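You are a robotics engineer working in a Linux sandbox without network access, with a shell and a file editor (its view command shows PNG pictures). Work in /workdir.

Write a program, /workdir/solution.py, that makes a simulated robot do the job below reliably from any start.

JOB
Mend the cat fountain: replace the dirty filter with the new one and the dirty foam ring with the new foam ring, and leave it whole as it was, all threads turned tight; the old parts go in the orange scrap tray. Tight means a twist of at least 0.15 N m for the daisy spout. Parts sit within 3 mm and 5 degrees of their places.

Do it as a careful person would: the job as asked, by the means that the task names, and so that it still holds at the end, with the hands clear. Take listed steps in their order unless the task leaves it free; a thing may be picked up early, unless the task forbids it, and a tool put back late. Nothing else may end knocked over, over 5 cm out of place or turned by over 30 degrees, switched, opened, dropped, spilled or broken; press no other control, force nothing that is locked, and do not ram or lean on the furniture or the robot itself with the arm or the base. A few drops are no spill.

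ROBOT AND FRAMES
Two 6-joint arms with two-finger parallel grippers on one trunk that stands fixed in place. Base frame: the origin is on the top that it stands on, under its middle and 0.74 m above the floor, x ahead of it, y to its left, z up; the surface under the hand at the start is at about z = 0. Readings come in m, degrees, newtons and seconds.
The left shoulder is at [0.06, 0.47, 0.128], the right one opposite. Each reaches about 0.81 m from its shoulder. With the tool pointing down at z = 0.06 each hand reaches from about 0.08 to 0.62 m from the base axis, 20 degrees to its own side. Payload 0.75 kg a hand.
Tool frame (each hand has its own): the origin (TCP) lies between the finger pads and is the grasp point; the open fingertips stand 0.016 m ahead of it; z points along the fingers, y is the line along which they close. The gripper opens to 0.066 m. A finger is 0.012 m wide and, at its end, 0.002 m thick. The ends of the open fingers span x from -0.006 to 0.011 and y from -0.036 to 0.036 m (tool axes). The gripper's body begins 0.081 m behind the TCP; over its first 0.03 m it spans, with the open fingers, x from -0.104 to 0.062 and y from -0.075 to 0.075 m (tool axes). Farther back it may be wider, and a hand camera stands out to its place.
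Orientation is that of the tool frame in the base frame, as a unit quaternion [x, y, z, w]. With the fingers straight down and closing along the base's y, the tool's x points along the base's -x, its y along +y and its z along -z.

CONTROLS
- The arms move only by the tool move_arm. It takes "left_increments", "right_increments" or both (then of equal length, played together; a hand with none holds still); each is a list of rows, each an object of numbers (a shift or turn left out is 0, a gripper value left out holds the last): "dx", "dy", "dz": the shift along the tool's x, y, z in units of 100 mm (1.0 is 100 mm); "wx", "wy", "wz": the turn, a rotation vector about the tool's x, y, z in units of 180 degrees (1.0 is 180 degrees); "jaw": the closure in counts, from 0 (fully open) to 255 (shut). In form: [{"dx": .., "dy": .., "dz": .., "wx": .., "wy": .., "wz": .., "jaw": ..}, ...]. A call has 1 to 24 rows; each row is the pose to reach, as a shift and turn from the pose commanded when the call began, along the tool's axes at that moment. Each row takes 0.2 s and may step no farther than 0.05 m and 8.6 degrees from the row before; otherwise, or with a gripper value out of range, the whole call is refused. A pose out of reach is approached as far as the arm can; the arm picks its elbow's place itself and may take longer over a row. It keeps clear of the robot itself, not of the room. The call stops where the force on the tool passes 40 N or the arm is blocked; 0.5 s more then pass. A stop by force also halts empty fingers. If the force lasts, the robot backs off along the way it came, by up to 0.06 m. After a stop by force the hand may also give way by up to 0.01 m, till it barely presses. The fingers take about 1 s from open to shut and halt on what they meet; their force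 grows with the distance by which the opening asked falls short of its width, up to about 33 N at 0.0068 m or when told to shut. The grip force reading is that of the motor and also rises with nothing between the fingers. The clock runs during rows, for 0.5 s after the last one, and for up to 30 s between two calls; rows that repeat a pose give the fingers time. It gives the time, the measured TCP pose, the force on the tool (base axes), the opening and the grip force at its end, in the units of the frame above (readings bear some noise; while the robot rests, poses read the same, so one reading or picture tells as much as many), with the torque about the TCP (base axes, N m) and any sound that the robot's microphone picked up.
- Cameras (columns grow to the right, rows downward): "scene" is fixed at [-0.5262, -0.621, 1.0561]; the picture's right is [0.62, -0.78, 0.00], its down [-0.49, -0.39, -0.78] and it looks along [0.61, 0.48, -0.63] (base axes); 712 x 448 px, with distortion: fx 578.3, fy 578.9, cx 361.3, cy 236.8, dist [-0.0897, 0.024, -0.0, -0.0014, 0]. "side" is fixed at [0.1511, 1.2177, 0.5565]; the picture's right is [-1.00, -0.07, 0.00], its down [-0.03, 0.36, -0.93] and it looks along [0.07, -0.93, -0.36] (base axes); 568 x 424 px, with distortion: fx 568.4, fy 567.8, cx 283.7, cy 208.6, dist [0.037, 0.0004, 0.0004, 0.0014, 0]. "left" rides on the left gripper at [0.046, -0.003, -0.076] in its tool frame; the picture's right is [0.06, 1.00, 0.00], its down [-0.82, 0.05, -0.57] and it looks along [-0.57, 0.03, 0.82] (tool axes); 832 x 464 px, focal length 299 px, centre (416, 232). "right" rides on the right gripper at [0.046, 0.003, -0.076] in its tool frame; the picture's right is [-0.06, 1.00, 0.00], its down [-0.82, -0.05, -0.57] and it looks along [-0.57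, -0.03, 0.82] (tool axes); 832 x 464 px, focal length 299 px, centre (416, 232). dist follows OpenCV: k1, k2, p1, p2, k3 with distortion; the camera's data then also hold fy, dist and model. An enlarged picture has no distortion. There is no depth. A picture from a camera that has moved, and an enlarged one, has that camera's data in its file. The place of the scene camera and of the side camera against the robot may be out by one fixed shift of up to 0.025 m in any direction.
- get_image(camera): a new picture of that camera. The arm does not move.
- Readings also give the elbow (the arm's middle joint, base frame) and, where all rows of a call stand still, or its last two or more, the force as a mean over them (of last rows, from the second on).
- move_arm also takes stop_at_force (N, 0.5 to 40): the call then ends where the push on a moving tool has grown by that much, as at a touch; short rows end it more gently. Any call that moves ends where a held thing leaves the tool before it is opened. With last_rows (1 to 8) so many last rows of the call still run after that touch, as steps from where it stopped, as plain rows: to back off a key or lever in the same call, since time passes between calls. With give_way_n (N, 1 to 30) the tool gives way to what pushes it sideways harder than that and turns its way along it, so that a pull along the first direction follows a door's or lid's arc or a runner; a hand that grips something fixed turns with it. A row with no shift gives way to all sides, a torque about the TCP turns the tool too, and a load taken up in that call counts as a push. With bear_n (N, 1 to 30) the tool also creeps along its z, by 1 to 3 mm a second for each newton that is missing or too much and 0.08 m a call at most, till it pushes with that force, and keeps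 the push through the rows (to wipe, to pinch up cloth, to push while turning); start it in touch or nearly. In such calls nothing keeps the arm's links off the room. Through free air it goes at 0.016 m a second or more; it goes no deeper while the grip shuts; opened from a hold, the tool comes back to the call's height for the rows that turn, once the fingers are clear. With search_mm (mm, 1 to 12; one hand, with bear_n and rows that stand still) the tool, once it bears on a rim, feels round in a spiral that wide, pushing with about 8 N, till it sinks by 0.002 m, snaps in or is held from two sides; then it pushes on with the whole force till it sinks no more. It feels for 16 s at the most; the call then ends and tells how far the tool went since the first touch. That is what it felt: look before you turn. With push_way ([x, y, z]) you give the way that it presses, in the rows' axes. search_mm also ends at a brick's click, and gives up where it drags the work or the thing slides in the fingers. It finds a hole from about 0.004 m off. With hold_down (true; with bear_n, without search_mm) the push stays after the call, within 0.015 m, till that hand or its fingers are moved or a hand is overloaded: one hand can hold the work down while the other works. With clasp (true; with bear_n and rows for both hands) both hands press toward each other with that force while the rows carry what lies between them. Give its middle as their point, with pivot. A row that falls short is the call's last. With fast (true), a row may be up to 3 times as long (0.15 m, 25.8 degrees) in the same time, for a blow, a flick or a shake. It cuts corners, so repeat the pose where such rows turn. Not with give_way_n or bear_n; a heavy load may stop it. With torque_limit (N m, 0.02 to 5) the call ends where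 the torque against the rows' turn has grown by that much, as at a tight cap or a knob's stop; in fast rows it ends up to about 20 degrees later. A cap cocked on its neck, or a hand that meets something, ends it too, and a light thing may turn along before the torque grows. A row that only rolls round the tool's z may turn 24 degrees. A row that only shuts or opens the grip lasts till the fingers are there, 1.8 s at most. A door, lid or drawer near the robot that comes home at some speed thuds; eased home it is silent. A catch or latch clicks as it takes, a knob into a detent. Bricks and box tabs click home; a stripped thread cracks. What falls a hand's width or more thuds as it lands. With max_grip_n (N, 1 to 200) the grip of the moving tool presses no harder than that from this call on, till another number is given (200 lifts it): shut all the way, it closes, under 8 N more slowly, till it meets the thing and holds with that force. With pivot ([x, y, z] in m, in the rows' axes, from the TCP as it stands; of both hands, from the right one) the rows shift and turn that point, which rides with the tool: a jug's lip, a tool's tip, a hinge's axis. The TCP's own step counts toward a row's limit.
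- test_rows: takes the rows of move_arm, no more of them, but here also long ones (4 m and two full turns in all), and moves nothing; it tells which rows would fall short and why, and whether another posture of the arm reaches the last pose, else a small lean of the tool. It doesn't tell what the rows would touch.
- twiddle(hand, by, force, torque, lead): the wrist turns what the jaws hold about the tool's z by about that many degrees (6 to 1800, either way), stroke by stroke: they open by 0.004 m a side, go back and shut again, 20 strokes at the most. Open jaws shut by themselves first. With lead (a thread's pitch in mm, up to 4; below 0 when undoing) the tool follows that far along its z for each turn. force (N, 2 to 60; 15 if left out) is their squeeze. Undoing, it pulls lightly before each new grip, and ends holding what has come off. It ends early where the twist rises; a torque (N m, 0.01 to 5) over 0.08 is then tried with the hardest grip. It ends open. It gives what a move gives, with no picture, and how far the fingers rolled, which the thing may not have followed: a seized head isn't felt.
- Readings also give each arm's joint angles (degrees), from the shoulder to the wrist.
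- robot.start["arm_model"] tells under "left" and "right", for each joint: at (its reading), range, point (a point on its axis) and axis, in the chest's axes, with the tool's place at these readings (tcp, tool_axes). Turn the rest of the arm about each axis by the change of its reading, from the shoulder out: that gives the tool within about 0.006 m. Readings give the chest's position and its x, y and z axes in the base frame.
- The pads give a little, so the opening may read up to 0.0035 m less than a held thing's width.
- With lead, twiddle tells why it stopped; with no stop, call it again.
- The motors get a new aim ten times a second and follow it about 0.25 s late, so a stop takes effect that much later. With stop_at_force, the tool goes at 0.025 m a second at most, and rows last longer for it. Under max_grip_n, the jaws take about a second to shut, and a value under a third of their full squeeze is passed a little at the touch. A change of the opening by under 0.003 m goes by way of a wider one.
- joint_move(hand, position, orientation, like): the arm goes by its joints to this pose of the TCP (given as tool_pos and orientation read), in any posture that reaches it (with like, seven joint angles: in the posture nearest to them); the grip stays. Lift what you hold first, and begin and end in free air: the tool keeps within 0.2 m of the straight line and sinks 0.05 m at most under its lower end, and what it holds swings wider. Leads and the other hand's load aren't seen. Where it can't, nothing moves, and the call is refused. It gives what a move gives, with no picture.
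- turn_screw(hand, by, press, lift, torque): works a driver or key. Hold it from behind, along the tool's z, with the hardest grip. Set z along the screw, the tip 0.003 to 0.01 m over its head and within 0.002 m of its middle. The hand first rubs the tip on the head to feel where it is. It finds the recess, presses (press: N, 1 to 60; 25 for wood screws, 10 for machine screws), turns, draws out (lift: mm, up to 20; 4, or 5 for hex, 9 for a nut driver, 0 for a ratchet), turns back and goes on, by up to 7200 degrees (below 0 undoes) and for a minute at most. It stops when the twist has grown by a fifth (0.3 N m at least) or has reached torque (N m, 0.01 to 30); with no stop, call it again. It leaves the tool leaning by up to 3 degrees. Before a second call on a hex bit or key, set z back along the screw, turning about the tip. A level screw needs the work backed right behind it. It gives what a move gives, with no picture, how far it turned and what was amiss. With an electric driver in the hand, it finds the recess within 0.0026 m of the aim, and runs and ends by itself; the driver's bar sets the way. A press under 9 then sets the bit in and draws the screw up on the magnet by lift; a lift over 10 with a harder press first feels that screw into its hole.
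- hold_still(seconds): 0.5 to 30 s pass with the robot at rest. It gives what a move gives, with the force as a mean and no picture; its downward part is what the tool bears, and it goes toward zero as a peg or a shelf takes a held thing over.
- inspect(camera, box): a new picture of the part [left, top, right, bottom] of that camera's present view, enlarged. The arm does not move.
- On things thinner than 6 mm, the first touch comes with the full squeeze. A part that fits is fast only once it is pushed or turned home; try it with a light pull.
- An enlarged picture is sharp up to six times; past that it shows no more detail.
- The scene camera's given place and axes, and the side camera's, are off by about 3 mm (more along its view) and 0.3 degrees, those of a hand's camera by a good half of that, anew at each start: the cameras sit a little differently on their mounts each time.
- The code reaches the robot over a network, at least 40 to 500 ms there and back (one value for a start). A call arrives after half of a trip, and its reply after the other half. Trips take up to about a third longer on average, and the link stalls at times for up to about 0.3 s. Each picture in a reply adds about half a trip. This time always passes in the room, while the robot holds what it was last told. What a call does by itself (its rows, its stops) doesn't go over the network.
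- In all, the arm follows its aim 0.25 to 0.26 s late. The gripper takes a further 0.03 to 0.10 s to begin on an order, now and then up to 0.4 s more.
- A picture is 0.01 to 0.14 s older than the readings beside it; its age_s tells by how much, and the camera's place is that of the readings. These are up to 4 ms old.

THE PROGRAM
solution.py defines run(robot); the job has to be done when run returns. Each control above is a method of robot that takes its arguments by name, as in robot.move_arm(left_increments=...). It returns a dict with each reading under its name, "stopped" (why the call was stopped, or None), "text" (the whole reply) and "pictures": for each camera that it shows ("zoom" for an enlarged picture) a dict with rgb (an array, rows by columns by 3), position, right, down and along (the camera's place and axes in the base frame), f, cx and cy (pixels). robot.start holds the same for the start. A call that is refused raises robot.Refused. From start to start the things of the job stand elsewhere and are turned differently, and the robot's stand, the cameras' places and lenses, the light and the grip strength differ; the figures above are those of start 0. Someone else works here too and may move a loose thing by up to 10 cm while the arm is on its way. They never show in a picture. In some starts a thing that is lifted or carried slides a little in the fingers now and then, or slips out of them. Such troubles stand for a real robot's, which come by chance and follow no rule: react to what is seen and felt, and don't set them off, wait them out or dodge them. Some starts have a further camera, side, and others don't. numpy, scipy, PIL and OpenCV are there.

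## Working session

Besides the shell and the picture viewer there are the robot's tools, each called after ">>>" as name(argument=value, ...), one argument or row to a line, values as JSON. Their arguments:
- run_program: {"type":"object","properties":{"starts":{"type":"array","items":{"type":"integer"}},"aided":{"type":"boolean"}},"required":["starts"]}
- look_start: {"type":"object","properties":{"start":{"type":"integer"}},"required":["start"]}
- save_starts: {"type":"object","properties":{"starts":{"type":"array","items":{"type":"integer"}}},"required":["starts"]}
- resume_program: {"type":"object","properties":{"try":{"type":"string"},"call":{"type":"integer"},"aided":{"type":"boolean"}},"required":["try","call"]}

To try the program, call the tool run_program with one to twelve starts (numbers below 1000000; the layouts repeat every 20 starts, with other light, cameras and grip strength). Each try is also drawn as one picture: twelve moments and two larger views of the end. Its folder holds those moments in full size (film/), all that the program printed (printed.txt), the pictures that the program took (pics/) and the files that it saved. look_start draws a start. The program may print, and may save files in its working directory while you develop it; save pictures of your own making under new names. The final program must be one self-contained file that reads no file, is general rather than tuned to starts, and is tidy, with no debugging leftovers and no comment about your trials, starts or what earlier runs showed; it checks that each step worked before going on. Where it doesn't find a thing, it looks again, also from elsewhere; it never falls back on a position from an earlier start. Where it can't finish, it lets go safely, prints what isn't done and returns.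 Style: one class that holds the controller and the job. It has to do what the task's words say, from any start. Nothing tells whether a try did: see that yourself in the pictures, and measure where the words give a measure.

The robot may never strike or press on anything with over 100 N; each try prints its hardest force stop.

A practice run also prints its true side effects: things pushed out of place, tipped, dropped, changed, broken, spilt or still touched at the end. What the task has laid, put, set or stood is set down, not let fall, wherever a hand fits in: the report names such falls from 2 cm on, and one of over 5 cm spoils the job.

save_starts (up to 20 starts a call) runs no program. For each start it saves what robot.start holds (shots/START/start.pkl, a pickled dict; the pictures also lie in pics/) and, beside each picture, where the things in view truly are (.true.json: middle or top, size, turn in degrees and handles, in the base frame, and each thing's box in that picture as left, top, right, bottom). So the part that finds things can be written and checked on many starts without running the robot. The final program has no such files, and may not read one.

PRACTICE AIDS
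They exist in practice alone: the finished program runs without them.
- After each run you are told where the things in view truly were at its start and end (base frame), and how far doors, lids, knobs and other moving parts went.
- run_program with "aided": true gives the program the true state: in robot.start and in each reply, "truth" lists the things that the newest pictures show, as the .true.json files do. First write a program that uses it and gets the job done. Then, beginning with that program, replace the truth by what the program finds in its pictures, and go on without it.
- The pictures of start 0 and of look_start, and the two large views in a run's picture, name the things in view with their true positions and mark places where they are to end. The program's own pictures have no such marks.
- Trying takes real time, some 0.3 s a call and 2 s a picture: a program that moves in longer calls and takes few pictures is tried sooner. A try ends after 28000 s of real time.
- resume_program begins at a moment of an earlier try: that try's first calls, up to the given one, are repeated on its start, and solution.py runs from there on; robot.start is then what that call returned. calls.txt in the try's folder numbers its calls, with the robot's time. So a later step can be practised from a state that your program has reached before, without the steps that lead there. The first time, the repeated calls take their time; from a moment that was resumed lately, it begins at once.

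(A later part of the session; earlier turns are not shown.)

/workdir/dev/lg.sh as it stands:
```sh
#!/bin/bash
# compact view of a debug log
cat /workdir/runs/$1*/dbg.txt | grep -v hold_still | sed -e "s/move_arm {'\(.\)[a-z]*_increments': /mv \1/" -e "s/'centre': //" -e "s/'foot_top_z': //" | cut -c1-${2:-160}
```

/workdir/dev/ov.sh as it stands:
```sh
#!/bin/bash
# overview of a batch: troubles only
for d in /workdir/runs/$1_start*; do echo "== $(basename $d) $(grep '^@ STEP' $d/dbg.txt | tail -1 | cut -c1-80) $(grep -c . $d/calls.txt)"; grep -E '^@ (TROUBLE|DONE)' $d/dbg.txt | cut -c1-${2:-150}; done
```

>>> run_program(
  starts=[308,314,315,306,317,318,328,329,333,320,321,325],
  aided=true,
)

```text
start 308: the program ran to its end; ended at 1764 s after 1151 calls; force stops 0; side effects: none; picture: runs/041_start308/film.png
truly, at the start (base frame, m): cat fountain middle [0.186, 0.092, 0.047], turned -65.0 degrees; new foam ring middle [0.097, 0.083, 0.017], turned -100.0 degrees; new filter middle [0.092, 0.184, 0.007], turned -88.0 degrees; drinking dish middle [0.186, 0.092, 0.084], turned -65.0 degrees; daisy spout middle [0.186, 0.092, 0.111], turned -65.0 degrees; orange scrap tray top [0.31, -0.116, 0.004], turned -178.0 degrees; orange scrap tray middle [0.31, -0.116, 0.013], turned -178.0 degrees; leaflet middle [0.573, -0.157, 0.133], turned -93.0 degrees; small scrubbing brush middle [0.579, 0.403, 0.042], turned -75.0 degrees
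truly, at the end (base frame, m): cat fountain middle [0.188, 0.092, 0.047], turned -55.0 degrees; new foam ring middle [0.189, 0.092, 0.039], turned -99.0 degrees; new filter middle [0.189, 0.092, 0.055], turned 56.0 degrees; drinking dish middle [0.189, 0.092, 0.084], turned -65.0 degrees; daisy spout middle [0.188, 0.092, 0.111], turned 165.0 degrees; dirty filter middle [0.278, -0.112, 0.011], turned 3.0 degrees; dirty foam ring middle [0.347, -0.113, 0.013], turned -143.0 degrees; orange scrap tray top [0.311, -0.115, 0.004], turned -178.0 degrees; watering can middle [0.59, -0.56, 0.106], turned -90.0 degrees; small scrubbing brush middle [0.579, 0.403, 0.042], turned -75.0 degrees; orange scrap tray middle [0.311, -0.115, 0.013], turned -178.0 degrees
Trying again: the new foam ring has left the left hand.
Trying again: the daisy spout does not go on.

start 314: the program ran to its end; ended at 1344 s after 797 calls; force stops 0; side effects: none; picture: runs/041_start314/film.png
truly, at the start (base frame, m): cat fountain middle [0.416, 0.06, 0.047], turned -107.0 degrees; new foam ring middle [0.287, 0.198, 0.009], turned -91.0 degrees; new filter middle [0.288, 0.298, 0.007], turned -91.0 degrees; drinking dish middle [0.416, 0.06, 0.084], turned -107.0 degrees; daisy spout middle [0.416, 0.06, 0.111], turned -107.0 degrees; orange scrap tray top [0.31, -0.26, 0.004], turned -90.0 degrees; orange scrap tray middle [0.31, -0.26, 0.013], turned -90.0 degrees; leaflet middle [0.653, 0.101, 0.133], turned -90.0 degrees
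truly, at the end (base frame, m): cat fountain middle [0.404, 0.062, 0.047], turned -108.0 degrees; new foam ring middle [0.404, 0.063, 0.039], turned -65.0 degrees; new filter middle [0.404, 0.062, 0.055], turned -138.0 degrees; drinking dish middle [0.404, 0.062, 0.084], turned -109.0 degrees; daisy spout middle [0.404, 0.062, 0.111], turned 29.0 degrees; dirty filter middle [0.313, -0.224, 0.011], turned -115.0 degrees; dirty foam ring middle [0.313, -0.293, 0.013], turned -55.0 degrees; orange scrap tray top [0.31, -0.259, 0.004], turned -90.0 degrees; orange scrap tray middle [0.31, -0.259, 0.013], turned -90.0 degrees
Trying again: the fingers missed the dirty foam ring.

start 315: the program ran to its end; ended at 1744 s after 1299 calls; force stops 0; side effects: none; picture: runs/041_start315/film.png
truly, at the start (base frame, m): cat fountain middle [0.273, 0.137, 0.047], turned -143.0 degrees; new foam ring middle [0.307, 0.266, 0.009], turned -99.0 degrees; new filter middle [0.323, 0.364, 0.007], turned -99.0 degrees; drinking dish middle [0.273, 0.137, 0.084], turned -143.0 degrees; daisy spout middle [0.273, 0.137, 0.111], turned -143.0 degrees; orange scrap tray top [0.26, -0.21, 0.004], turned -90.0 degrees; watering can middle [0.64, -0.41, 0.106], turned -90.0 degrees; orange scrap tray middle [0.26, -0.21, 0.013], turned -90.0 degrees; small scrubbing brush middle [0.629, 0.553, 0.042], turned -75.0 degrees; leaflet middle [0.593, 0.011, 0.133], turned -81.0 degrees
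truly, at the end (base frame, m): cat fountain middle [0.271, 0.133, 0.047], turned -142.0 degrees; new foam ring middle [0.271, 0.132, 0.039], turned 151.0 degrees; new filter middle [0.271, 0.132, 0.055], turned -59.0 degrees; drinking dish middle [0.27, 0.132, 0.084], turned -139.0 degrees; daisy spout middle [0.271, 0.133, 0.111], turned 89.0 degrees; dirty filter middle [0.265, -0.174, 0.011], turned 85.0 degrees; dirty foam ring middle [0.263, -0.241, 0.013], turned -113.0 degrees; orange scrap tray top [0.26, -0.21, 0.004], turned -90.0 degrees; orange scrap tray middle [0.26, -0.21, 0.013], turned -90.0 degrees; watering can middle [0.64, -0.41, 0.106], turned -90.0 degrees; small scrubbing brush middle [0.629, 0.553, 0.042], turned -75.0 degrees

start 306: the program ran to its end; ended at 1239 s after 907 calls; force stops 1, the hardest at 40 N; side effects: none; picture: runs/041_start306/film.png
truly, at the start (base frame, m): cat fountain middle [0.195, 0.025, 0.047], turned -37.0 degrees; new foam ring middle [0.125, 0.18, 0.009], turned -112.0 degrees; new filter middle [0.156, 0.236, 0.007], turned -89.0 degrees; drinking dish middle [0.195, 0.025, 0.084], turned -37.0 degrees; daisy spout middle [0.195, 0.025, 0.111], turned -37.0 degrees; orange scrap tray top [0.21, -0.26, 0.004], turned -90.0 degrees; leaflet middle [0.486, -0.015, 0.133], turned -77.0 degrees; orange scrap tray middle [0.21, -0.26, 0.013], turned -90.0 degrees; small scrubbing brush middle [0.579, 0.503, 0.042], turned -75.0 degrees
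truly, at the end (base frame, m): cat fountain middle [0.181, 0.034, 0.047], turned -29.0 degrees; new foam ring middle [0.181, 0.034, 0.039], turned -91.0 degrees; new filter middle [0.181, 0.034, 0.055], turned -58.0 degrees; drinking dish middle [0.181, 0.034, 0.084], turned -29.0 degrees; daisy spout middle [0.181, 0.034, 0.111], turned -170.0 degrees; dirty filter middle [0.215, -0.227, 0.011], turned -50.0 degrees; dirty foam ring middle [0.221, -0.295, 0.013], turned 19.0 degrees; orange scrap tray top [0.215, -0.262, 0.004], turned -90.0 degrees; orange scrap tray middle [0.215, -0.262, 0.013], turned -90.0 degrees; watering can middle [0.59, -0.46, 0.106], turned -90.0 degrees; small scrubbing brush middle [0.579, 0.503, 0.042], turned -75.0 degrees
Trying again: the left hand cannot reach for the daisy spout.
Trying again: the left hand met something (stopped in row 1 (left hand): the force on the tool passed its limit at 40 N (the readings are from after the stop); the commanded pose is now the measured one).

start 317: the program ran to its end; ended at 1514 s after 1161 calls; force stops 0; side effects: none; picture: runs/041_start317/film.png
truly, at the start (base frame, m): cat fountain middle [0.29, 0.15, 0.047], turned -26.0 degrees; new filter middle [0.223, 0.208, 0.015], turned -87.0 degrees; drinking dish middle [0.29, 0.15, 0.084], turned -26.0 degrees; daisy spout middle [0.29, 0.15, 0.111], turned -26.0 degrees; orange scrap tray top [0.26, -0.26, 0.004], turned -90.0 degrees; orange scrap tray middle [0.26, -0.26, 0.013], turned -90.0 degrees; leaflet middle [0.612, 0.037, 0.133], turned -89.0 degrees
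truly, at the end (base frame, m): cat fountain middle [0.287, 0.153, 0.047], turned -22.0 degrees; new filter middle [0.288, 0.153, 0.055], turned -62.0 degrees; drinking dish middle [0.288, 0.153, 0.084], turned -22.0 degrees; daisy spout middle [0.287, 0.153, 0.111], turned 177.0 degrees; dirty filter middle [0.263, -0.224, 0.011], turned -166.0 degrees; dirty foam ring middle [0.267, -0.29, 0.013], turned 75.0 degrees; orange scrap tray top [0.26, -0.259, 0.004], turned -90.0 degrees; orange scrap tray middle [0.26, -0.259, 0.013], turned -90.0 degrees; watering can middle [0.64, -0.46, 0.106], turned -90.0 degrees; small scrubbing brush middle [0.629, 0.503, 0.042], turned -75.0 degrees
Trying again: the fingers cannot get round the dirty filter.

start 318: the program ran to its end; ended at 1613 s after 1261 calls; force stops 0; side effects: none; picture: runs/041_start318/film.png
truly, at the start (base frame, m): cat fountain middle [0.181, 0.192, 0.047], turned -132.0 degrees; new foam ring middle [0.269, 0.344, 0.009], turned -82.0 degrees; new filter middle [0.254, 0.443, 0.007], turned -82.0 degrees; drinking dish middle [0.181, 0.192, 0.084], turned -132.0 degrees; daisy spout middle [0.181, 0.192, 0.111], turned -132.0 degrees; orange scrap tray top [0.31, -0.16, 0.004], turned -90.0 degrees; watering can middle [0.69, -0.36, 0.106], turned -90.0 degrees; orange scrap tray middle [0.31, -0.16, 0.013], turned -90.0 degrees; leaflet middle [0.566, 0.197, 0.133], turned -111.0 degrees
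truly, at the end (base frame, m): cat fountain middle [0.182, 0.198, 0.047], turned -125.0 degrees; new foam ring middle [0.182, 0.199, 0.039], turned -51.0 degrees; new filter middle [0.182, 0.199, 0.055], turned 169.0 degrees; drinking dish middle [0.182, 0.198, 0.084], turned -126.0 degrees; daisy spout middle [0.182, 0.198, 0.111], turned -23.0 degrees; dirty filter middle [0.303, -0.124, 0.011], turned 83.0 degrees; dirty foam ring middle [0.307, -0.188, 0.013], turned -116.0 degrees; orange scrap tray top [0.302, -0.156, 0.004], turned -91.0 degrees; orange scrap tray middle [0.302, -0.156, 0.013], turned -91.0 degrees; leaflet middle [0.566, 0.197, 0.133], turned -111.0 degrees
Trying again: the fingers cannot get round the dirty filter.

start 328: the program ran to its end; ended at 1779 s after 1317 calls; force stops 1, the hardest at 40 N; side effects: none; picture: runs/041_start328/film.png
truly, at the start (base frame, m): cat fountain middle [0.186, 0.092, 0.047], turned -65.0 degrees; new foam ring middle [0.097, 0.083, 0.017], turned -101.0 degrees; new filter middle [0.092, 0.184, 0.007], turned -88.0 degrees; drinking dish middle [0.186, 0.092, 0.084], turned -65.0 degrees; daisy spout middle [0.186, 0.092, 0.111], turned -65.0 degrees; orange scrap tray top [0.31, -0.116, 0.004], turned -178.0 degrees; orange scrap tray middle [0.31, -0.116, 0.013], turned -178.0 degrees; leaflet middle [0.573, -0.157, 0.133], turned -93.0 degrees; small scrubbing brush middle [0.579, 0.403, 0.042], turned -75.0 degrees
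truly, at the end (base frame, m): cat fountain middle [0.192, 0.101, 0.047], turned -63.0 degrees; new foam ring middle [0.192, 0.101, 0.039], turned -164.0 degrees; new filter middle [0.192, 0.101, 0.055], turned -125.0 degrees; drinking dish middle [0.193, 0.101, 0.084], turned -62.0 degrees; daisy spout middle [0.192, 0.101, 0.111], turned 156.0 degrees; dirty filter middle [0.285, -0.117, 0.011], turned 87.0 degrees; dirty foam ring middle [0.351, -0.117, 0.013], turned -134.0 degrees; orange scrap tray top [0.316, -0.118, 0.004], turned -178.0 degrees; watering can middle [0.59, -0.56, 0.106], turned -90.0 degrees; small scrubbing brush middle [0.579, 0.403, 0.042], turned -75.0 degrees; orange scrap tray middle [0.316, -0.118, 0.013], turned -178.0 degrees
Trying again: the left hand met something (stopped in row 1 (left hand): the held thing left the tool; the commanded pose is now the measured one).
Trying again: the left hand met something (the end of its reach).
Trying again: the left hand met something (stopped in row 2 (left hand): the force on the tool passed its limit at 40 N (the readings are from after the stop); the commanded pose is now the measured one).

start 329: the program ran to its end; ended at 1218 s after 830 calls; force stops 0; side effects: none; picture: runs/041_start329/film.png
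truly, at the start (base frame, m): cat fountain middle [0.147, 0.183, 0.047], turned -67.0 degrees; drinking dish middle [0.147, 0.183, 0.084], turned -67.0 degrees; daisy spout middle [0.147, 0.183, 0.111], turned -67.0 degrees; orange scrap tray top [0.196, -0.126, 0.004], turned -156.0 degrees; watering can middle [0.49, -0.51, 0.106], turned -90.0 degrees; small scrubbing brush middle [0.479, 0.453, 0.042], turned -75.0 degrees; orange scrap tray middle [0.196, -0.126, 0.013], turned -156.0 degrees
truly, at the end (base frame, m): cat fountain middle [0.148, 0.191, 0.047], turned -69.0 degrees; drinking dish middle [0.148, 0.191, 0.084], turned -69.0 degrees; daisy spout middle [0.148, 0.191, 0.111], turned 138.0 degrees; dirty filter middle [0.226, -0.112, 0.011], turned -25.0 degrees; dirty foam ring middle [0.163, -0.133, 0.013], turned -106.0 degrees; orange scrap tray top [0.197, -0.125, 0.004], turned -156.0 degrees; watering can middle [0.49, -0.51, 0.106], turned -90.0 degrees; small scrubbing brush middle [0.479, 0.453, 0.042], turned -75.0 degrees; orange scrap tray middle [0.197, -0.125, 0.013], turned -156.0 degrees

start 333: the program ran to its end; ended at 1490 s after 969 calls; force stops 0; side effects: none; picture: runs/041_start333/film.png
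truly, at the start (base frame, m): cat fountain middle [0.084, 0.247, 0.047], turned -83.0 degrees; new foam ring middle [0.282, 0.007, 0.009], turned -7.0 degrees; new filter middle [0.134, 0.297, 0.015], turned -58.0 degrees; drinking dish middle [0.084, 0.247, 0.084], turned -83.0 degrees; daisy spout middle [0.084, 0.247, 0.111], turned -83.0 degrees; orange scrap tray top [0.228, -0.109, 0.004], turned -117.0 degrees; watering can middle [0.54, -0.51, 0.106], turned -90.0 degrees; small scrubbing brush middle [0.529, 0.453, 0.042], turned -75.0 degrees; orange scrap tray middle [0.228, -0.109, 0.013], turned -117.0 degrees
truly, at the end (base frame, m): cat fountain middle [0.081, 0.25, 0.047], turned -84.0 degrees; new foam ring middle [0.081, 0.25, 0.039], turned 54.0 degrees; new filter middle [0.082, 0.25, 0.055], turned 17.0 degrees; drinking dish middle [0.081, 0.25, 0.084], turned -81.0 degrees; daisy spout middle [0.081, 0.25, 0.111], turned -150.0 degrees; dirty filter middle [0.243, -0.081, 0.011], turned -153.0 degrees; dirty foam ring middle [0.212, -0.142, 0.013], turned -163.0 degrees; orange scrap tray top [0.228, -0.11, 0.004], turned -117.0 degrees; watering can middle [0.54, -0.51, 0.106], turned -90.0 degrees; small scrubbing brush middle [0.529, 0.453, 0.042], turned -75.0 degrees
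Trying again: the daisy spout is no longer under the hand.

start 320: the program ran to its end; ended at 1042 s after 747 calls; force stops 0; side effects: none; picture: runs/041_start320/film.png
truly, at the start (base frame, m): cat fountain middle [0.22, 0.212, 0.047], turned -108.0 degrees; new filter middle [0.217, 0.347, 0.007], turned -94.0 degrees; drinking dish middle [0.22, 0.212, 0.084], turned -108.0 degrees; daisy spout middle [0.22, 0.212, 0.111], turned -108.0 degrees; orange scrap tray top [0.279, -0.038, 0.004], turned 95.0 degrees; watering can middle [0.64, -0.41, 0.106], turned -90.0 degrees; leaflet middle [0.535, 0.13, 0.133], turned -108.0 degrees
truly, at the end (base frame, m): cat fountain middle [0.22, 0.216, 0.047], turned -110.0 degrees; new filter middle [0.22, 0.216, 0.055], turned -65.0 degrees; drinking dish middle [0.22, 0.216, 0.084], turned -109.0 degrees; daisy spout middle [0.22, 0.216, 0.111], turned 94.0 degrees; dirty filter middle [0.281, -0.003, 0.011], turned -137.0 degrees; dirty foam ring middle [0.287, -0.067, 0.013], turned -138.0 degrees; orange scrap tray top [0.284, -0.038, 0.004], turned 95.0 degrees; watering can middle [0.64, -0.41, 0.106], turned -90.0 degrees; small scrubbing brush middle [0.629, 0.553, 0.042], turned -75.0 degrees

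start 321: the program ran to its end; ended at 1138 s after 790 calls; force stops 0; side effects: none; picture: runs/041_start321/film.png
truly, at the start (base frame, m): cat fountain middle [0.243, 0.106, 0.047], turned -42.0 degrees; new filter middle [0.208, 0.252, 0.007], turned -87.0 degrees; drinking dish middle [0.243, 0.106, 0.084], turned -42.0 degrees; daisy spout middle [0.243, 0.106, 0.111], turned -42.0 degrees; orange scrap tray top [0.31, -0.26, 0.004], turned -90.0 degrees; leaflet middle [0.541, 0.133, 0.133], turned -80.0 degrees; orange scrap tray middle [0.31, -0.26, 0.013], turned -90.0 degrees; small scrubbing brush middle [0.679, 0.504, 0.042], turned -75.0 degrees
truly, at the end (base frame, m): cat fountain middle [0.248, 0.106, 0.047], turned -40.0 degrees; new filter middle [0.248, 0.106, 0.055], turned -50.0 degrees; drinking dish middle [0.248, 0.106, 0.084], turned -40.0 degrees; daisy spout middle [0.248, 0.106, 0.111], turned 120.0 degrees; dirty filter middle [0.319, -0.226, 0.011], turned -68.0 degrees; dirty foam ring middle [0.316, -0.297, 0.013], turned -17.0 degrees; orange scrap tray top [0.315, -0.263, 0.004], turned -90.0 degrees; orange scrap tray middle [0.315, -0.263, 0.013], turned -90.0 degrees

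start 325: the program ran to its end; ended at 1514 s after 1298 calls; force stops 0; side effects: none; picture: runs/041_start325/film.png
truly, at the start (base frame, m): cat fountain middle [0.288, 0.165, 0.047], turned -103.0 degrees; new filter middle [0.219, 0.271, 0.007], turned -86.0 degrees; drinking dish middle [0.288, 0.165, 0.084], turned -103.0 degrees; daisy spout middle [0.288, 0.165, 0.111], turned -103.0 degrees; orange scrap tray top [0.21, -0.26, 0.004], turned -90.0 degrees; watering can middle [0.59, -0.46, 0.106], turned -90.0 degrees; small scrubbing brush middle [0.579, 0.503, 0.042], turned -75.0 degrees; orange scrap tray middle [0.21, -0.26, 0.013], turned -90.0 degrees; leaflet middle [0.549, 0.034, 0.133], turned -89.0 degrees
truly, at the end (base frame, m): cat fountain middle [0.288, 0.172, 0.047], turned -103.0 degrees; new filter middle [0.288, 0.171, 0.055], turned -91.0 degrees; drinking dish middle [0.288, 0.172, 0.084], turned -102.0 degrees; daisy spout middle [0.288, 0.172, 0.111], turned 114.0 degrees; dirty filter middle [0.216, -0.227, 0.011], turned -100.0 degrees; dirty foam ring middle [0.214, -0.293, 0.013], turned -40.0 degrees; orange scrap tray top [0.212, -0.256, 0.004], turned -90.0 degrees; orange scrap tray middle [0.212, -0.256, 0.013], turned -90.0 degrees; watering can middle [0.59, -0.46, 0.106], turned -90.0 degrees; small scrubbing brush middle [0.579, 0.503, 0.042], turned -75.0 degrees
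```

```bash
cd /workdir/dev; ./ov.sh 041 130; for r in /workdir/runs/041_start*; do grep "truth new foam" $r/dbg.txt | tail -1 | cut -c1-150; done
```

```text
== 041_start306 @ STEP 12 put on the daisy spout #753 t=1007 cpu=76 07:56 907
@ TROUBLE in approach #101 Trouble('the left hand cannot reach for the daisy spout')
@ TROUBLE in pick #291 Trouble('the left hand met something (stopped in row 1 (left hand): the force on the tool passed its limit 
@ DONE 1238.5 84.357052032
== 041_start308 @ STEP 12 put on the daisy spout #910 t=1435 cpu=105 08:05 1151
@ TROUBLE in pick #606 Trouble('the new foam ring has left the left hand')
@ TROUBLE in slip_on #985 Trouble('the daisy spout does not go on')
@ DONE 1763.8 119.302529599
== 041_start314 @ STEP 12 put on the daisy spout #674 t=1109 cpu=76 07:57 797
@ TROUBLE in pick #361 Trouble('the fingers missed the dirty foam ring')
@ DONE 1343.3 83.507896878
== 041_start315 @ STEP 12 put on the daisy spout #1183 t=1523 cpu=99 08:05 1299
@ DONE 1744.0 105.190542297
== 041_start317 @ STEP 12 put on the daisy spout #1043 t=1310 cpu=96 08:02 1161
@ TROUBLE in approach #549 Trouble('the fingers cannot get round the dirty filter')
@ DONE 1513.6 102.875535082
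== 041_start318 @ STEP 12 put on the daisy spout #1159 t=1424 cpu=115 08:04 1261
@ TROUBLE in approach #527 Trouble('the fingers cannot get round the dirty filter')
@ DONE 1612.6 121.481874114
== 041_start320 @ STEP 12 put on the daisy spout #633 t=852 cpu=76 07:54 747
@ DONE 1042.1 82.51214093
== 041_start321 @ STEP 12 put on the daisy spout #677 t=936 cpu=77 07:54 790
@ DONE 1138.4 84.022921958
== 041_start325 @ STEP 12 put on the daisy spout #1184 t=1318 cpu=102 08:02 1298
@ DONE 1513.4 109.334248945
== 041_start328 @ STEP 12 put on the daisy spout #1185 t=1592 cpu=119 08:08 1317
@ TROUBLE in pick #619 Trouble('the left hand met something (stopped in row 1 (left hand): the held thing left the tool; the comma
@ TROUBLE in approach #732 Trouble('the left hand met something (the end of its reach)')
@ TROUBLE in approach #848 Trouble('the left hand met something (stopped in row 2 (left hand): the force on the tool passed its li
@ DONE 1779.1 125.835277494
== 041_start329 @ STEP 12 put on the daisy spout #721 t=1012 cpu=79 07:56 830
@ DONE 1217.6 86.333493169
== 041_start333 @ STEP 12 put on the daisy spout #679 t=987 cpu=70 07:56 969
@ TROUBLE in approach #689 Trouble('the daisy spout is no longer under the hand')
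@ DONE 1490.2 103.405895279
   truth new foam ring {'centre': [0.181, 0.034, 0.039], 'size': [0.052, 0.052, 0.018], 'yaw': -91.0, 'tilt': 0, 'foot_top_z': [0.03, 0.048]}
   truth new foam ring {'centre': [0.189, 0.092, 0.039], 'size': [0.052, 0.052, 0.018], 'yaw': -99.0, 'tilt': 180, 'foot_top_z': [0.03, 0.048]}
   truth new foam ring {'centre': [0.404, 0.063, 0.039], 'size': [0.052, 0.052, 0.018], 'yaw': -65.0, 'tilt': 0, 'foot_top_z': [0.03, 0.048]}
   truth new foam ring {'centre': [0.271, 0.132, 0.039], 'size': [0.052, 0.052, 0.018], 'yaw': 151.0, 'tilt': 0, 'foot_top_z': [0.03, 0.048]}
   truth new foam ring {'centre': [0.288, 0.153, 0.039], 'size': [0.052, 0.052, 0.018], 'yaw': 172.0, 'tilt': 0, 'foot_top_z': [0.03, 0.048]}
   truth new foam ring {'centre': [0.182, 0.199, 0.039], 'size': [0.052, 0.052, 0.018], 'yaw': -51.0, 'tilt': 0, 'foot_top_z': [0.03, 0.048]}
   truth new foam ring {'centre': [0.219, 0.217, 0.039], 'size': [0.052, 0.052, 0.018], 'yaw': -71.0, 'tilt': 0, 'foot_top_z': [0.03, 0.048]}
   truth new foam ring {'centre': [0.246, 0.108, 0.039], 'size': [0.052, 0.052, 0.018], 'yaw': -104.0, 'tilt': 0, 'foot_top_z': [0.03, 0.048]}
   truth new foam ring {'centre': [0.287, 0.172, 0.039], 'size': [0.052, 0.052, 0.018], 'yaw': -128.0, 'tilt': 0, 'foot_top_z': [0.03, 0.048]}
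   truth new foam ring {'centre': [0.192, 0.101, 0.039], 'size': [0.052, 0.052, 0.018], 'yaw': -164.0, 'tilt': 180, 'foot_top_z': [0.03, 0.048]}
   truth new foam ring {'centre': [0.148, 0.19, 0.039], 'size': [0.052, 0.052, 0.018], 'yaw': -91.0, 'tilt': 0, 'foot_top_z': [0.03, 0.048]}
   truth new foam ring {'centre': [0.081, 0.25, 0.039], 'size': [0.052, 0.052, 0.018], 'yaw': 54.0, 'tilt': 0, 'foot_top_z': [0.03, 0.048]}
```

```bash
cd /workdir/dev; ctx(){ ./lg.sh $1 ${4:-150} | grep -B$3 -A2 "TROUBLE.*#$2 "; }; echo 306a; ctx 041_start306 101 14; echo; echo 306b; ctx 041_start306 291 26
```

```text
306a
  fit new foam ring 1 2 ('sup 0.82 n 90 like 0.91', [124.9, 178.0, -0.8], '0.8')
  fit new foam ring 1 2 None
  fit new foam ring 1 0 None
  fit new foam ring 1 0 None
  fit new foam ring 1 0 None
  fit new foam ring 1 2 ('sup 0.85 n 47 like 0.94', [126.3, 178.7, -0.1], '0.2')
  fit new foam ring 1 2 None
  fit new foam ring 1 2 ('sup 0.75 n 48 like 0.97', [125.7, 178.8, -0.2], '0.2')
  fit new foam ring 1 2 None
CHECKPOINT 78 look over the table
@ STEP 1 take off the daisy spout #78 t=126 cpu=33 07:40
> pick left daisy spout t=126
> approach left daisy spout t=126
#79 t=148 mv l2, 'max_grip_n': 200} p [276.2 480.3 279.4] tilt [ 0.1 -0.6] yaw 2 F [1.5, 0.5, -0.7] Mz 0.0 gap 65.9 0.0 
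@ TROUBLE in approach #101 Trouble('the left hand cannot reach for the daisy spout')
@ RETRY
#102 t=153 mv r2, 'max_grip_n': 200} p [168.6 -70.2 180.5] tilt [ 0.5 -0.1] yaw 75 F [2.3, 5.5, 0.1] Mz 0.02 gap 66.0 0.1 

306b
> approach left cage t=418
#269 t=420 mv l2, 'max_grip_n': 200} p [308.7 310.4 138.6] tilt [0.6 0.3] yaw -74 F [2.2, -2.7, -6.2] Mz 0.01 gap 66.1 0.0 
  easiest left cage [191.  27.  84.] yaw -74 z [ 0.  0. -1.] crowd 0.00
#271 t=423 mv l13} p [190.8  29.7 134.9] tilt [0.4 0.7] yaw -74 F [-2.8, 14.8, -3.5] Mz -0.06 gap 66.1 0.1 
#273 look left
  fit bowl 1 1 ('sup 0.95 n 56 like 1.00', [190.8, 27.5, -0.1], '0.0')
  ~ see True cage [190.8  27.5  35. ] lean 0.0 err [ 1.8 -0.5  0. ] true tilt 0 yaw -28.0
#274 t=426 mv l1} p [191.3  29.1 134.9] tilt [0.7 0.6] yaw -74 F [1.8, -8.8, 1.3] Mz 0.03 gap 66.1 0.0 
#275 t=427 mv l2, 'max_grip_n': 200} p [191.7  29.3 135.2] tilt [0.7 0.6] yaw -74 F [0.1, -1.8, -2.6] Mz -0.01 gap 40.0 0.1 
#276 t=430 mv l9} p [191.1  30.  102.7] tilt [0.5 1.3] yaw -74 F [0.3, -2.4, -2.3] Mz 0.04 gap 40.0 0.0 
#277 t=432 mv l8} p [194.1  27.1 105.9] tilt [0.2 0.2] yaw -73 F [4.0, -15.8, 0.7] Mz -0.02 gap 40.0 0.0 
#278 t=434 mv l8} p [189.4  28.1 111.3] tilt [-0.1  0.1] yaw -73 F [3.2, -14.3, 1.2] Mz 0.01 gap 40.0 0.1 
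#279 t=436 mv l8} p [189.6  28.4 108.2] tilt [ 0.1 -0.1] yaw -74 F [3.6, -11.0, 1.1] Mz 0.05 gap 40.0 0.1 
#280 t=437 mv l2} p [192.6  27.9 104.2] tilt [ 0.2 -0.7] yaw -73 F [-0.7, -2.8, 3.9] Mz 0.0 gap 40.0 0.1 
#281 t=438 mv l2} p [191.2  27.7  96.4] tilt [ 0.2 -0.2] yaw -74 F [0.8, -1.5, 4.9] Mz 0.05 gap 40.0 0.0 
#282 t=439 mv l2} p [189.5  26.7  87.6] tilt [0.1 0.2] yaw -74 F [0.3, -3.0, 5.7] Mz 0.06 gap 40.0 0.0 
#283 t=440 mv l1} p [191.   27.3  84.8] tilt [0.  0.1] yaw -73 F [-0.2, -1.6, 4.5] Mz 0.05 gap 40.0 0.1 
  glide True [ 0.2 -0.2  0.8]
#284 t=442 mv l2, 'max_grip_n': 25} p [191.8  27.2  83.8] tilt [-0.1  0. ] yaw -73 F [-0.9, 1.6, 5.7] Mz -0.05 gap 26.2 22.1 
#285 t=443 mv l3} p [191.7  26.3  97.1] tilt [ 0.  -0.1] yaw -74 F [0.8, -0.4, -7.8] Mz 0.0 gap 19.5 0.2 
#286 t=444 mv l3} p [190.4  29.7 101.9] tilt [-0.4  1.1] yaw -74 F [-1.5, 6.9, -16.7] Mz -0.05 gap 11.0 23.2 
#287 t=446 mv l3} p [191.2  27.1 111.3] tilt [-0.4  0.9] yaw -74 F [-0.3, 1.3, -20.1] Mz -0.02 gap 11.0 22.8 
#288 t=447 mv l3} p [190.8  28.6 119.6] tilt [-0.6  1.8] yaw -73 F [1.9, -6.5, -20.8] Mz -0.01 gap 11.0 23.0 
#289 t=448 mv l3} p [190.6  26.9 129. ] tilt [-0.4  1.9] yaw -74 F [2.9, -14.6, -22.0] Mz -0.03 gap 11.0 22.5 
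#290 t=449 mv l1} p [190.6  27.5 128.9] tilt [-0.5  2. ] yaw -73 F [9.3, -35.7, -13.7] Mz -0.02 gap 11.0 22.7 
#291 t=450 mv l1} p [191.   28.7 126.4] tilt [-0.4  2.3] yaw -73 F [1.2, -0.7, -7.3] Mz -0.01 gap 11.0 22.8 {'stopped': 'stopped in row 1 (left hand):
@ TROUBLE in pick #291 Trouble('the left hand met something (stopped in row 1 (left hand): the force on the tool passed its limit at 40 N (the reading
@ RETRY
#292 t=452 mv l2, 'max_grip_n': 200} p [190.8  28.8 124.6] tilt [-0.5  2.5] yaw -73 F [-0.8, 4.7, -4.4] Mz -0.02 gap 23.0 0.0 {'stops so far': '1, the
```

```bash
cd /workdir/dev; ctx(){ ./lg.sh $1 ${4:-150} | grep -B$3 -A2 "TROUBLE.*#$2 "; }; echo 328a; ctx 041_start328 732 14; echo; echo 328b; ctx 041_start328 848 30
```

```text
328a
  fit new foam ring 2 1 None
  fit new foam ring 2 2 ('sup 0.59 n 131 like 0.99', [31.8, 75.9, -1.2], '0.5')
  ~ see False new foam ring [88.3 78.4 65. ] lean 9.8 err [52.3  5.4 65. ] true tilt 180 yaw -65.0
> search new foam ring t=1206
#667 t=1214 mv l24} p [ 81.5 170.7 186.9] tilt [ 2.7 -5.9] yaw -115 F [0.6, -9.9, 3.1] Mz -0.05 gap 65.9 0.1 
#668 t=1216 mv l6} p [ 81.4 189.1 195.3] tilt [ 0.6 -5. ] yaw -86 F [-0.3, -11.5, 3.0] Mz -0.04 gap 65.9 0.1 
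#670 look left
  fit new foam ring 1 1 None
  fit new foam ring 1 2 ('sup 0.76 n 91 like 0.99', [32.6, 73.7, -0.4], '0.4')
  ~ see True new foam ring [32.6 73.7 -0.4] lean 0.4 err [-3.4  0.7 -0.4] true tilt 180 yaw -65.0
#671 t=1224 mv l24} p [ 87.   99.  146.4] tilt [ 9.7 -9.9] yaw -233 F [1.1, 10.4, -2.1] Mz 0.07 gap 65.9 0.1 
#672 t=1225 mv l6} p [ 84.2  80.1 136.8] tilt [ 10.9 -11.4] yaw -262 F [0.3, 6.2, 0.6] Mz 0.12 gap 65.9 0.1 
  easiest left new foam ring [36. 75. 21.] yaw 26 z [-0.16 -0.08 -0.98] crowd 5.19
#732 t=1240 mv l24} p [ 65.3  76.9 138.3] tilt [ 18.5 -13.3] yaw -152 F [4.0, 10.8, -3.2] Mz -0.11 gap 65.9 0.1 {'left hand out of reach, approached a
@ TROUBLE in approach #732 Trouble('the left hand met something (the end of its reach)')
@ RETRY
#733 t=1241 mv l2, 'max_grip_n': 200} p [ 65.2  76.7 138.5] tilt [ 18.6 -13.4] yaw -152 F [2.5, 9.9, -1.6] Mz -0.1 gap 65.9 0.1 

328b
#671 t=1224 mv l24} p [ 87.   99.  146.4] tilt [ 9.7 -9.9] yaw -233 F [1.1, 10.4, -2.1] Mz 0.07 gap 65.9 0.1 
#672 t=1225 mv l6} p [ 84.2  80.1 136.8] tilt [ 10.9 -11.4] yaw -262 F [0.3, 6.2, 0.6] Mz 0.12 gap 65.9 0.1 
  easiest left new foam ring [36. 75. 21.] yaw 26 z [-0.16 -0.08 -0.98] crowd 5.19
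#732 t=1240 mv l24} p [ 65.3  76.9 138.3] tilt [ 18.5 -13.3] yaw -152 F [4.0, 10.8, -3.2] Mz -0.11 gap 65.9 0.1 {'left hand out of reach, approached a
@ TROUBLE in approach #732 Trouble('the left hand met something (the end of its reach)')
@ RETRY
#733 t=1241 mv l2, 'max_grip_n': 200} p [ 65.2  76.7 138.5] tilt [ 18.6 -13.4] yaw -152 F [2.5, 9.9, -1.6] Mz -0.1 gap 65.9 0.1 
> search bowl t=1241
#735 t=1245 mv l15} p [145.6 195.9 195.3] tilt [ 1.9 -4.8] yaw -72 F [1.9, -10.9, 2.7] Mz -0.04 gap 65.9 0.1 
#737 look left
  fit bowl 1 1 ('sup 0.89 n 83 like 1.00', [181.7, 92.1, -0.2], '0.0')
  ~ see True bowl [181.7  92.1   0. ] lean 0.0 err [-2.3 -0.9  0. ] true tilt 0 yaw -61.0
> pick left new foam ring t=1246
> approach left new foam ring t=1246
#738 t=1247 mv l2, 'max_grip_n': 200} p [146.1 197.1 194.6] tilt [ 1.9 -4.8] yaw -72 F [1.8, -10.0, 1.9] Mz -0.02 gap 65.9 0.0 
  easiest left new foam ring [38. 78. 20.] yaw 41 z [-0.38 -0.33 -0.87] crowd 13.85
#837 t=1268 mv l24} p [ 37.   76.5 139.3] tilt [-20.9 -19.4] yaw 41 F [3.5, -12.6, 0.9] Mz -0.22 gap 65.9 0.1 
#839 look left
  fit new foam ring 1 1 ('sup 0.78 n 105 like 1.00', [32.0, 75.0, -2.8], '0.3')
  ~ see True new foam ring [32.  75.  -2.8] lean 0.3 err [-4.   2.  -2.8] true tilt 180 yaw -65.0
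#840 t=1270 mv l1} p [ 35.9  77.6 133.1] tilt [-21.3 -18.5] yaw 41 F [-1.1, 3.6, 1.0] Mz 0.15 gap 65.9 0.0 
#841 t=1272 mv l2, 'max_grip_n': 200} p [ 35.7  78.2 132.2] tilt [-21.3 -18.2] yaw 41 F [-2.6, 5.4, -0.8] Mz 0.16 gap 65.9 0.0 
#842 t=1275 mv l14} p [34.3 74.5 52. ] tilt [-21.3 -19.6] yaw 40 F [-2.0, -1.5, 1.2] Mz 0.09 gap 65.7 0.0 
#843 t=1277 mv l8} p [33.8 74.4 52.2] tilt [-21.5 -19.8] yaw 40 F [-3.6, -7.3, 9.2] Mz -0.32 gap 66.3 0.1 
#844 t=1280 mv l8} p [34.  74.7 52.2] tilt [-21.7 -19.9] yaw 40 F [-6.4, -5.4, 12.6] Mz -0.37 gap 66.2 0.1 
#845 t=1282 mv l8} p [34.6 75.2 52. ] tilt [-21.8 -19.9] yaw 40 F [-7.8, -13.9, 20.6] Mz -0.82 gap 66.3 0.1 
#847 look left
  fit new foam ring 2 1 ('sup 0.77 n 210 like 1.00', [31.9, 74.8, -4.3], '0.3')
  ~ see True new foam ring [31.9 74.8 -4.3] lean 0.3 err [-4.1  1.8 -4.3] true tilt 180 yaw -65.0
#848 t=1285 mv l2} p [34.7 75.  51.7] tilt [-21.8 -20.2] yaw 39 F [-1.7, 4.6, -1.3] Mz 0.26 gap 65.9 0.1 {'stopped': 'stopped in row 2 (left hand): th
@ TROUBLE in approach #848 Trouble('the left hand met something (stopped in row 2 (left hand): the force on the tool passed its limit at 40 N (the rea
@ RETRY
#849 t=1286 mv l2, 'max_grip_n': 200} p [34.6 75.  51.8] tilt [-21.8 -20.2] yaw 39 F [-1.6, 4.4, -1.0] Mz 0.17 gap 65.8 0.0 {'stops so far': '1, the h
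```

```bash
cd /workdir/dev; ./lg.sh 041_start308 165 | awk '/^@ STEP 8/{p=1} p' | grep -E "^(@|>|  easiest|  in_hand|  %|  ~ see True new foam|#.*(gap [0-5]))" | head -60
```

```text
@ STEP 8 put on the new foam ring #407 t=650 cpu=75 07:51
> pick left new foam ring t=650
> approach left new foam ring t=650
  easiest left new foam ring [93. 81. 37.] yaw -82 z [ 0.07 -0.22 -0.97] crowd 1.07
  ~ see True new foam ring [93.4 80.9 26.1] lean 5.3 err [-1.6 -1.1  3.1] true tilt 6 yaw -98.0
> steady_bowl left t=666
  easiest left bowl [184.  91. 100.] yaw -90 z [ 0.  0. -1.] crowd 0.00
#425 t=668 mv l2, 'max_grip_n': 200} p [ 93.2  81.1 135. ] tilt [  4.1 -12.5] yaw -82 F [-0.5, 10.8, -3.7] Mz 0.0 gap 29.7 0.1 
#426 t=672 mv l13} p [183.   91.6 132.7] tilt [0.2 0.1] yaw -90 F [1.6, -4.6, 0.0] Mz 0.01 gap 29.7 0.0 
#427 t=674 mv l8} p [184.1  91.3 134.7] tilt [-0.1  0.2] yaw -90 F [0.3, -1.3, -2.2] Mz -0.02 gap 29.7 0.1 
#428 t=675 mv l2} p [183.8  91.  128.4] tilt [ 0.3 -0.3] yaw -90 F [0.1, -1.9, 5.6] Mz 0.01 gap 29.7 0.2 
#429 t=676 mv l2} p [183.9  91.1 119.2] tilt [0.1 0. ] yaw -90 F [0.9, -2.2, 5.2] Mz -0.02 gap 29.7 0.0 
#430 t=677 mv l2} p [183.7  91.3 111.7] tilt [0.1 0. ] yaw -90 F [0.6, -1.3, 4.9] Mz 0.0 gap 29.7 0.0 
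#431 t=678 mv l2} p [183.9  90.5 104.3] tilt [0.1 0. ] yaw -90 F [0.7, -2.2, 5.9] Mz -0.02 gap 29.7 0.1 
#432 t=679 mv l1} p [184.6  91.2 100.3] tilt [-0.2  0.2] yaw -90 F [-0.2, -2.6, 5.4] Mz -0.04 gap 29.7 0.0 
#433 t=682 mv l2, 'max_grip_n': 8} p [184.6  91.4  98.3] tilt [-0.2  0.1] yaw -90 F [0.5, -0.5, 7.9] Mz 0.01 gap 11.3 10.1 
#435 t=714 mv l2, 'max_grip_n': 200} p [184.6  91.5  98. ] tilt [-0.   0.1] yaw -90 F [0.6, -0.7, 4.3] Mz 0.02 gap 30.2 0.0 
#436 t=715 mv l2} p [185.2  91.4 136.5] tilt [ 0.  -0.2] yaw -90 F [0.3, 0.3, -7.5] Mz -0.02 gap 30.2 0.1 
  easiest left new foam ring [92. 81. 43.] yaw -84 z [ 0.1  -0.22 -0.97] crowd 0.95
  ~ see True new foam ring [92.4 79.9 42. ] lean 6.7 err [-0.6 -2.1  3. ] true tilt 7 yaw -99.0
> steady_bowl left t=726
  easiest left bowl [184.  91. 100.] yaw -90 z [ 0.  0. -1.] crowd 0.00
#453 t=728 mv l2, 'max_grip_n': 200} p [ 92.2  82.2 135.1] tilt [  5.6 -12.5] yaw -84 F [-0.6, 4.8, -1.3] Mz 0.03 gap 30.0 0.0 
#454 t=732 mv l13} p [183.3  90.2 133.3] tilt [-0.1  0.2] yaw -90 F [0.0, -2.4, -0.7] Mz 0.01 gap 30.0 0.1 
#455 t=734 mv l8} p [183.5  92.  134.3] tilt [-0.1  0. ] yaw -90 F [0.2, -2.4, -1.5] Mz 0.05 gap 30.0 0.1 
#456 t=736 mv l8} p [184.1  91.  134.9] tilt [0.  0.1] yaw -90 F [0.8, -2.6, -1.4] Mz 0.01 gap 30.0 0.0 
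#457 t=737 mv l2} p [184.6  90.3 128.6] tilt [ 0.3 -0.3] yaw -90 F [1.1, -1.3, 5.7] Mz 0.03 gap 30.0 0.0 
#458 t=738 mv l2} p [184.1  91.1 120.1] tilt [0.1 0. ] yaw -90 F [0.8, -2.2, 5.5] Mz -0.01 gap 30.0 0.0 
#459 t=740 mv l2} p [184.   91.  111.1] tilt [0.1 0. ] yaw -90 F [1.0, -2.3, 5.8] Mz -0.04 gap 30.0 0.0 
#460 t=741 mv l2} p [184.2  91.2 104. ] tilt [0.1 0. ] yaw -90 F [0.5, -1.9, 5.3] Mz -0.01 gap 30.0 0.1 
#461 t=742 mv l1} p [183.3  90.8 100.1] tilt [-0.2  0. ] yaw -90 F [-0.5, -2.9, 6.2] Mz -0.01 gap 30.0 0.1 
#462 t=744 mv l2, 'max_grip_n': 8} p [184.6  90.9  98.1] tilt [ 0.  -0.1] yaw -90 F [1.8, -5.8, 7.0] Mz 0.02 gap 11.5 6.8 
#464 t=776 mv l2, 'max_grip_n': 200} p [184.   92.3  98. ] tilt [-0.2  0. ] yaw -90 F [-1.5, 5.1, 0.2] Mz 0.0 gap 30.3 0.1 
#465 t=777 mv l2} p [184.4  91.7 139.1] tilt [ 0.  -0.2] yaw -90 F [0.8, 0.9, -6.7] Mz -0.02 gap 30.3 0.1 
  easiest left new foam ring [91. 81. 59.] yaw -83 z [ 0.12 -0.24 -0.96] crowd 1.05
  ~ see True new foam ring [91.  80.5 52.4] lean 5.2 err [-1.  -1.5  1.4] true tilt 5 yaw -98.0
> steady_bowl left t=787
  easiest left bowl [184.  91. 100.] yaw -90 z [ 0.  0. -1.] crowd 0.00
#482 t=790 mv l2, 'max_grip_n': 200} p [ 91.2  80.  136.1] tilt [  7.  -13.4] yaw -83 F [1.4, 12.0, -3.6] Mz -0.03 gap 30.0 0.1 
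#483 t=793 mv l13} p [184.   91.3 134.2] tilt [-0.   0.1] yaw -90 F [0.8, -1.8, -2.9] Mz -0.04 gap 30.0 0.0 
#484 t=794 mv l2} p [184.1  89.9 127.3] tilt [ 0.1 -0.1] yaw -90 F [1.1, -2.0, 5.0] Mz 0.02 gap 30.0 0.1 
#485 t=795 mv l2} p [183.9  90.7 119.6] tilt [ 0.1 -0.1] yaw -90 F [0.6, -2.8, 5.9] Mz 0.04 gap 30.0 0.1 
#486 t=796 mv l2} p [183.1  92.3 110.9] tilt [-0.   0.3] yaw -90 F [-0.6, -1.8, 6.0] Mz 0.05 gap 30.0 0.0 
#487 t=797 mv l2} p [184.9  91.5 104. ] tilt [ 0.  -0.1] yaw -90 F [1.4, -1.8, 5.0] Mz 0.01 gap 30.0 0.1 
#488 t=798 mv l1} p [185.   90.7 100.1] tilt [ 0.  -0.1] yaw -90 F [1.7, -0.8, 5.5] Mz 0.0 gap 30.0 0.0 
#489 t=801 mv l2, 'max_grip_n': 8} p [184.5  91.1  98. ] tilt [ 0.  -0.1] yaw -90 F [0.0, 1.3, 3.3] Mz 0.01 gap 11.3 7.4 
#491 t=833 mv l2, 'max_grip_n': 200} p [184.4  91.1  97.8] tilt [-0.   0.1] yaw -90 F [0.3, 2.8, 1.8] Mz 0.03 gap 30.4 0.1 
#492 t=834 mv l2} p [184.6  90.4 138.2] tilt [ 0.1 -0.5] yaw -90 F [-0.5, -0.1, -7.4] Mz 0.0 gap 30.4 0.0 
  easiest left new foam ring [90. 81. 69.] yaw -83 z [ 0.11 -0.19 -0.98] crowd 1.27
  ~ see True new foam ring [90.6 80.5 58.8] lean 4.7 err [-1.4 -1.5  1.8] true tilt 5 yaw -98.0
> steady_bowl left t=844
  easiest left bowl [184.  91. 100.] yaw -90 z [ 0.  0. -1.] crowd 0.00
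#509 t=847 mv l2, 'max_grip_n': 200} p [ 89.1  80.4 136.6] tilt [  6.3 -10.7] yaw -84 F [0.2, 10.5, -3.7] Mz -0.05 gap 30.0 0.0 
#510 t=850 mv l13} p [183.   90.1 135. ] tilt [ 0.  -0.1] yaw -90 F [2.0, -7.4, 0.2] Mz 0.02 gap 30.0 0.0 
#511 t=852 mv l8} p [183.5  90.6 135.7] tilt [ 0.  -0.1] yaw -90 F [-2.6, 4.0, -3.7] Mz 0.0 gap 30.0 0.0 
#512 t=854 mv l2} p [183.8  90.8 127.5] tilt [-0.   0.1] yaw -90 F [0.2, -2.8, 5.9] Mz 0.02 gap 30.0 0.1 
#513 t=855 mv l2} p [184.1  91.1 119.2] tilt [-0.   0.1] yaw -90 F [-0.3, -2.9, 5.4] Mz 0.05 gap 30.0 0.0 
#514 t=856 mv l2} p [184.2  90.4 112.3] tilt [-0.   0.1] yaw -90 F [0.0, -3.3, 5.1] Mz 0.03 gap 30.0 0.1 
#515 t=857 mv l2} p [184.5  90.7 103.9] tilt [-0.1 -0.2] yaw -90 F [0.2, -2.6, 5.5] Mz 0.02 gap 30.0 0.1 
#516 t=858 mv l1} p [184.4  91.1 100.2] tilt [-0.1 -0.3] yaw -90 F [1.5, -1.4, 5.9] Mz 0.01 gap 30.0 0.0 
```

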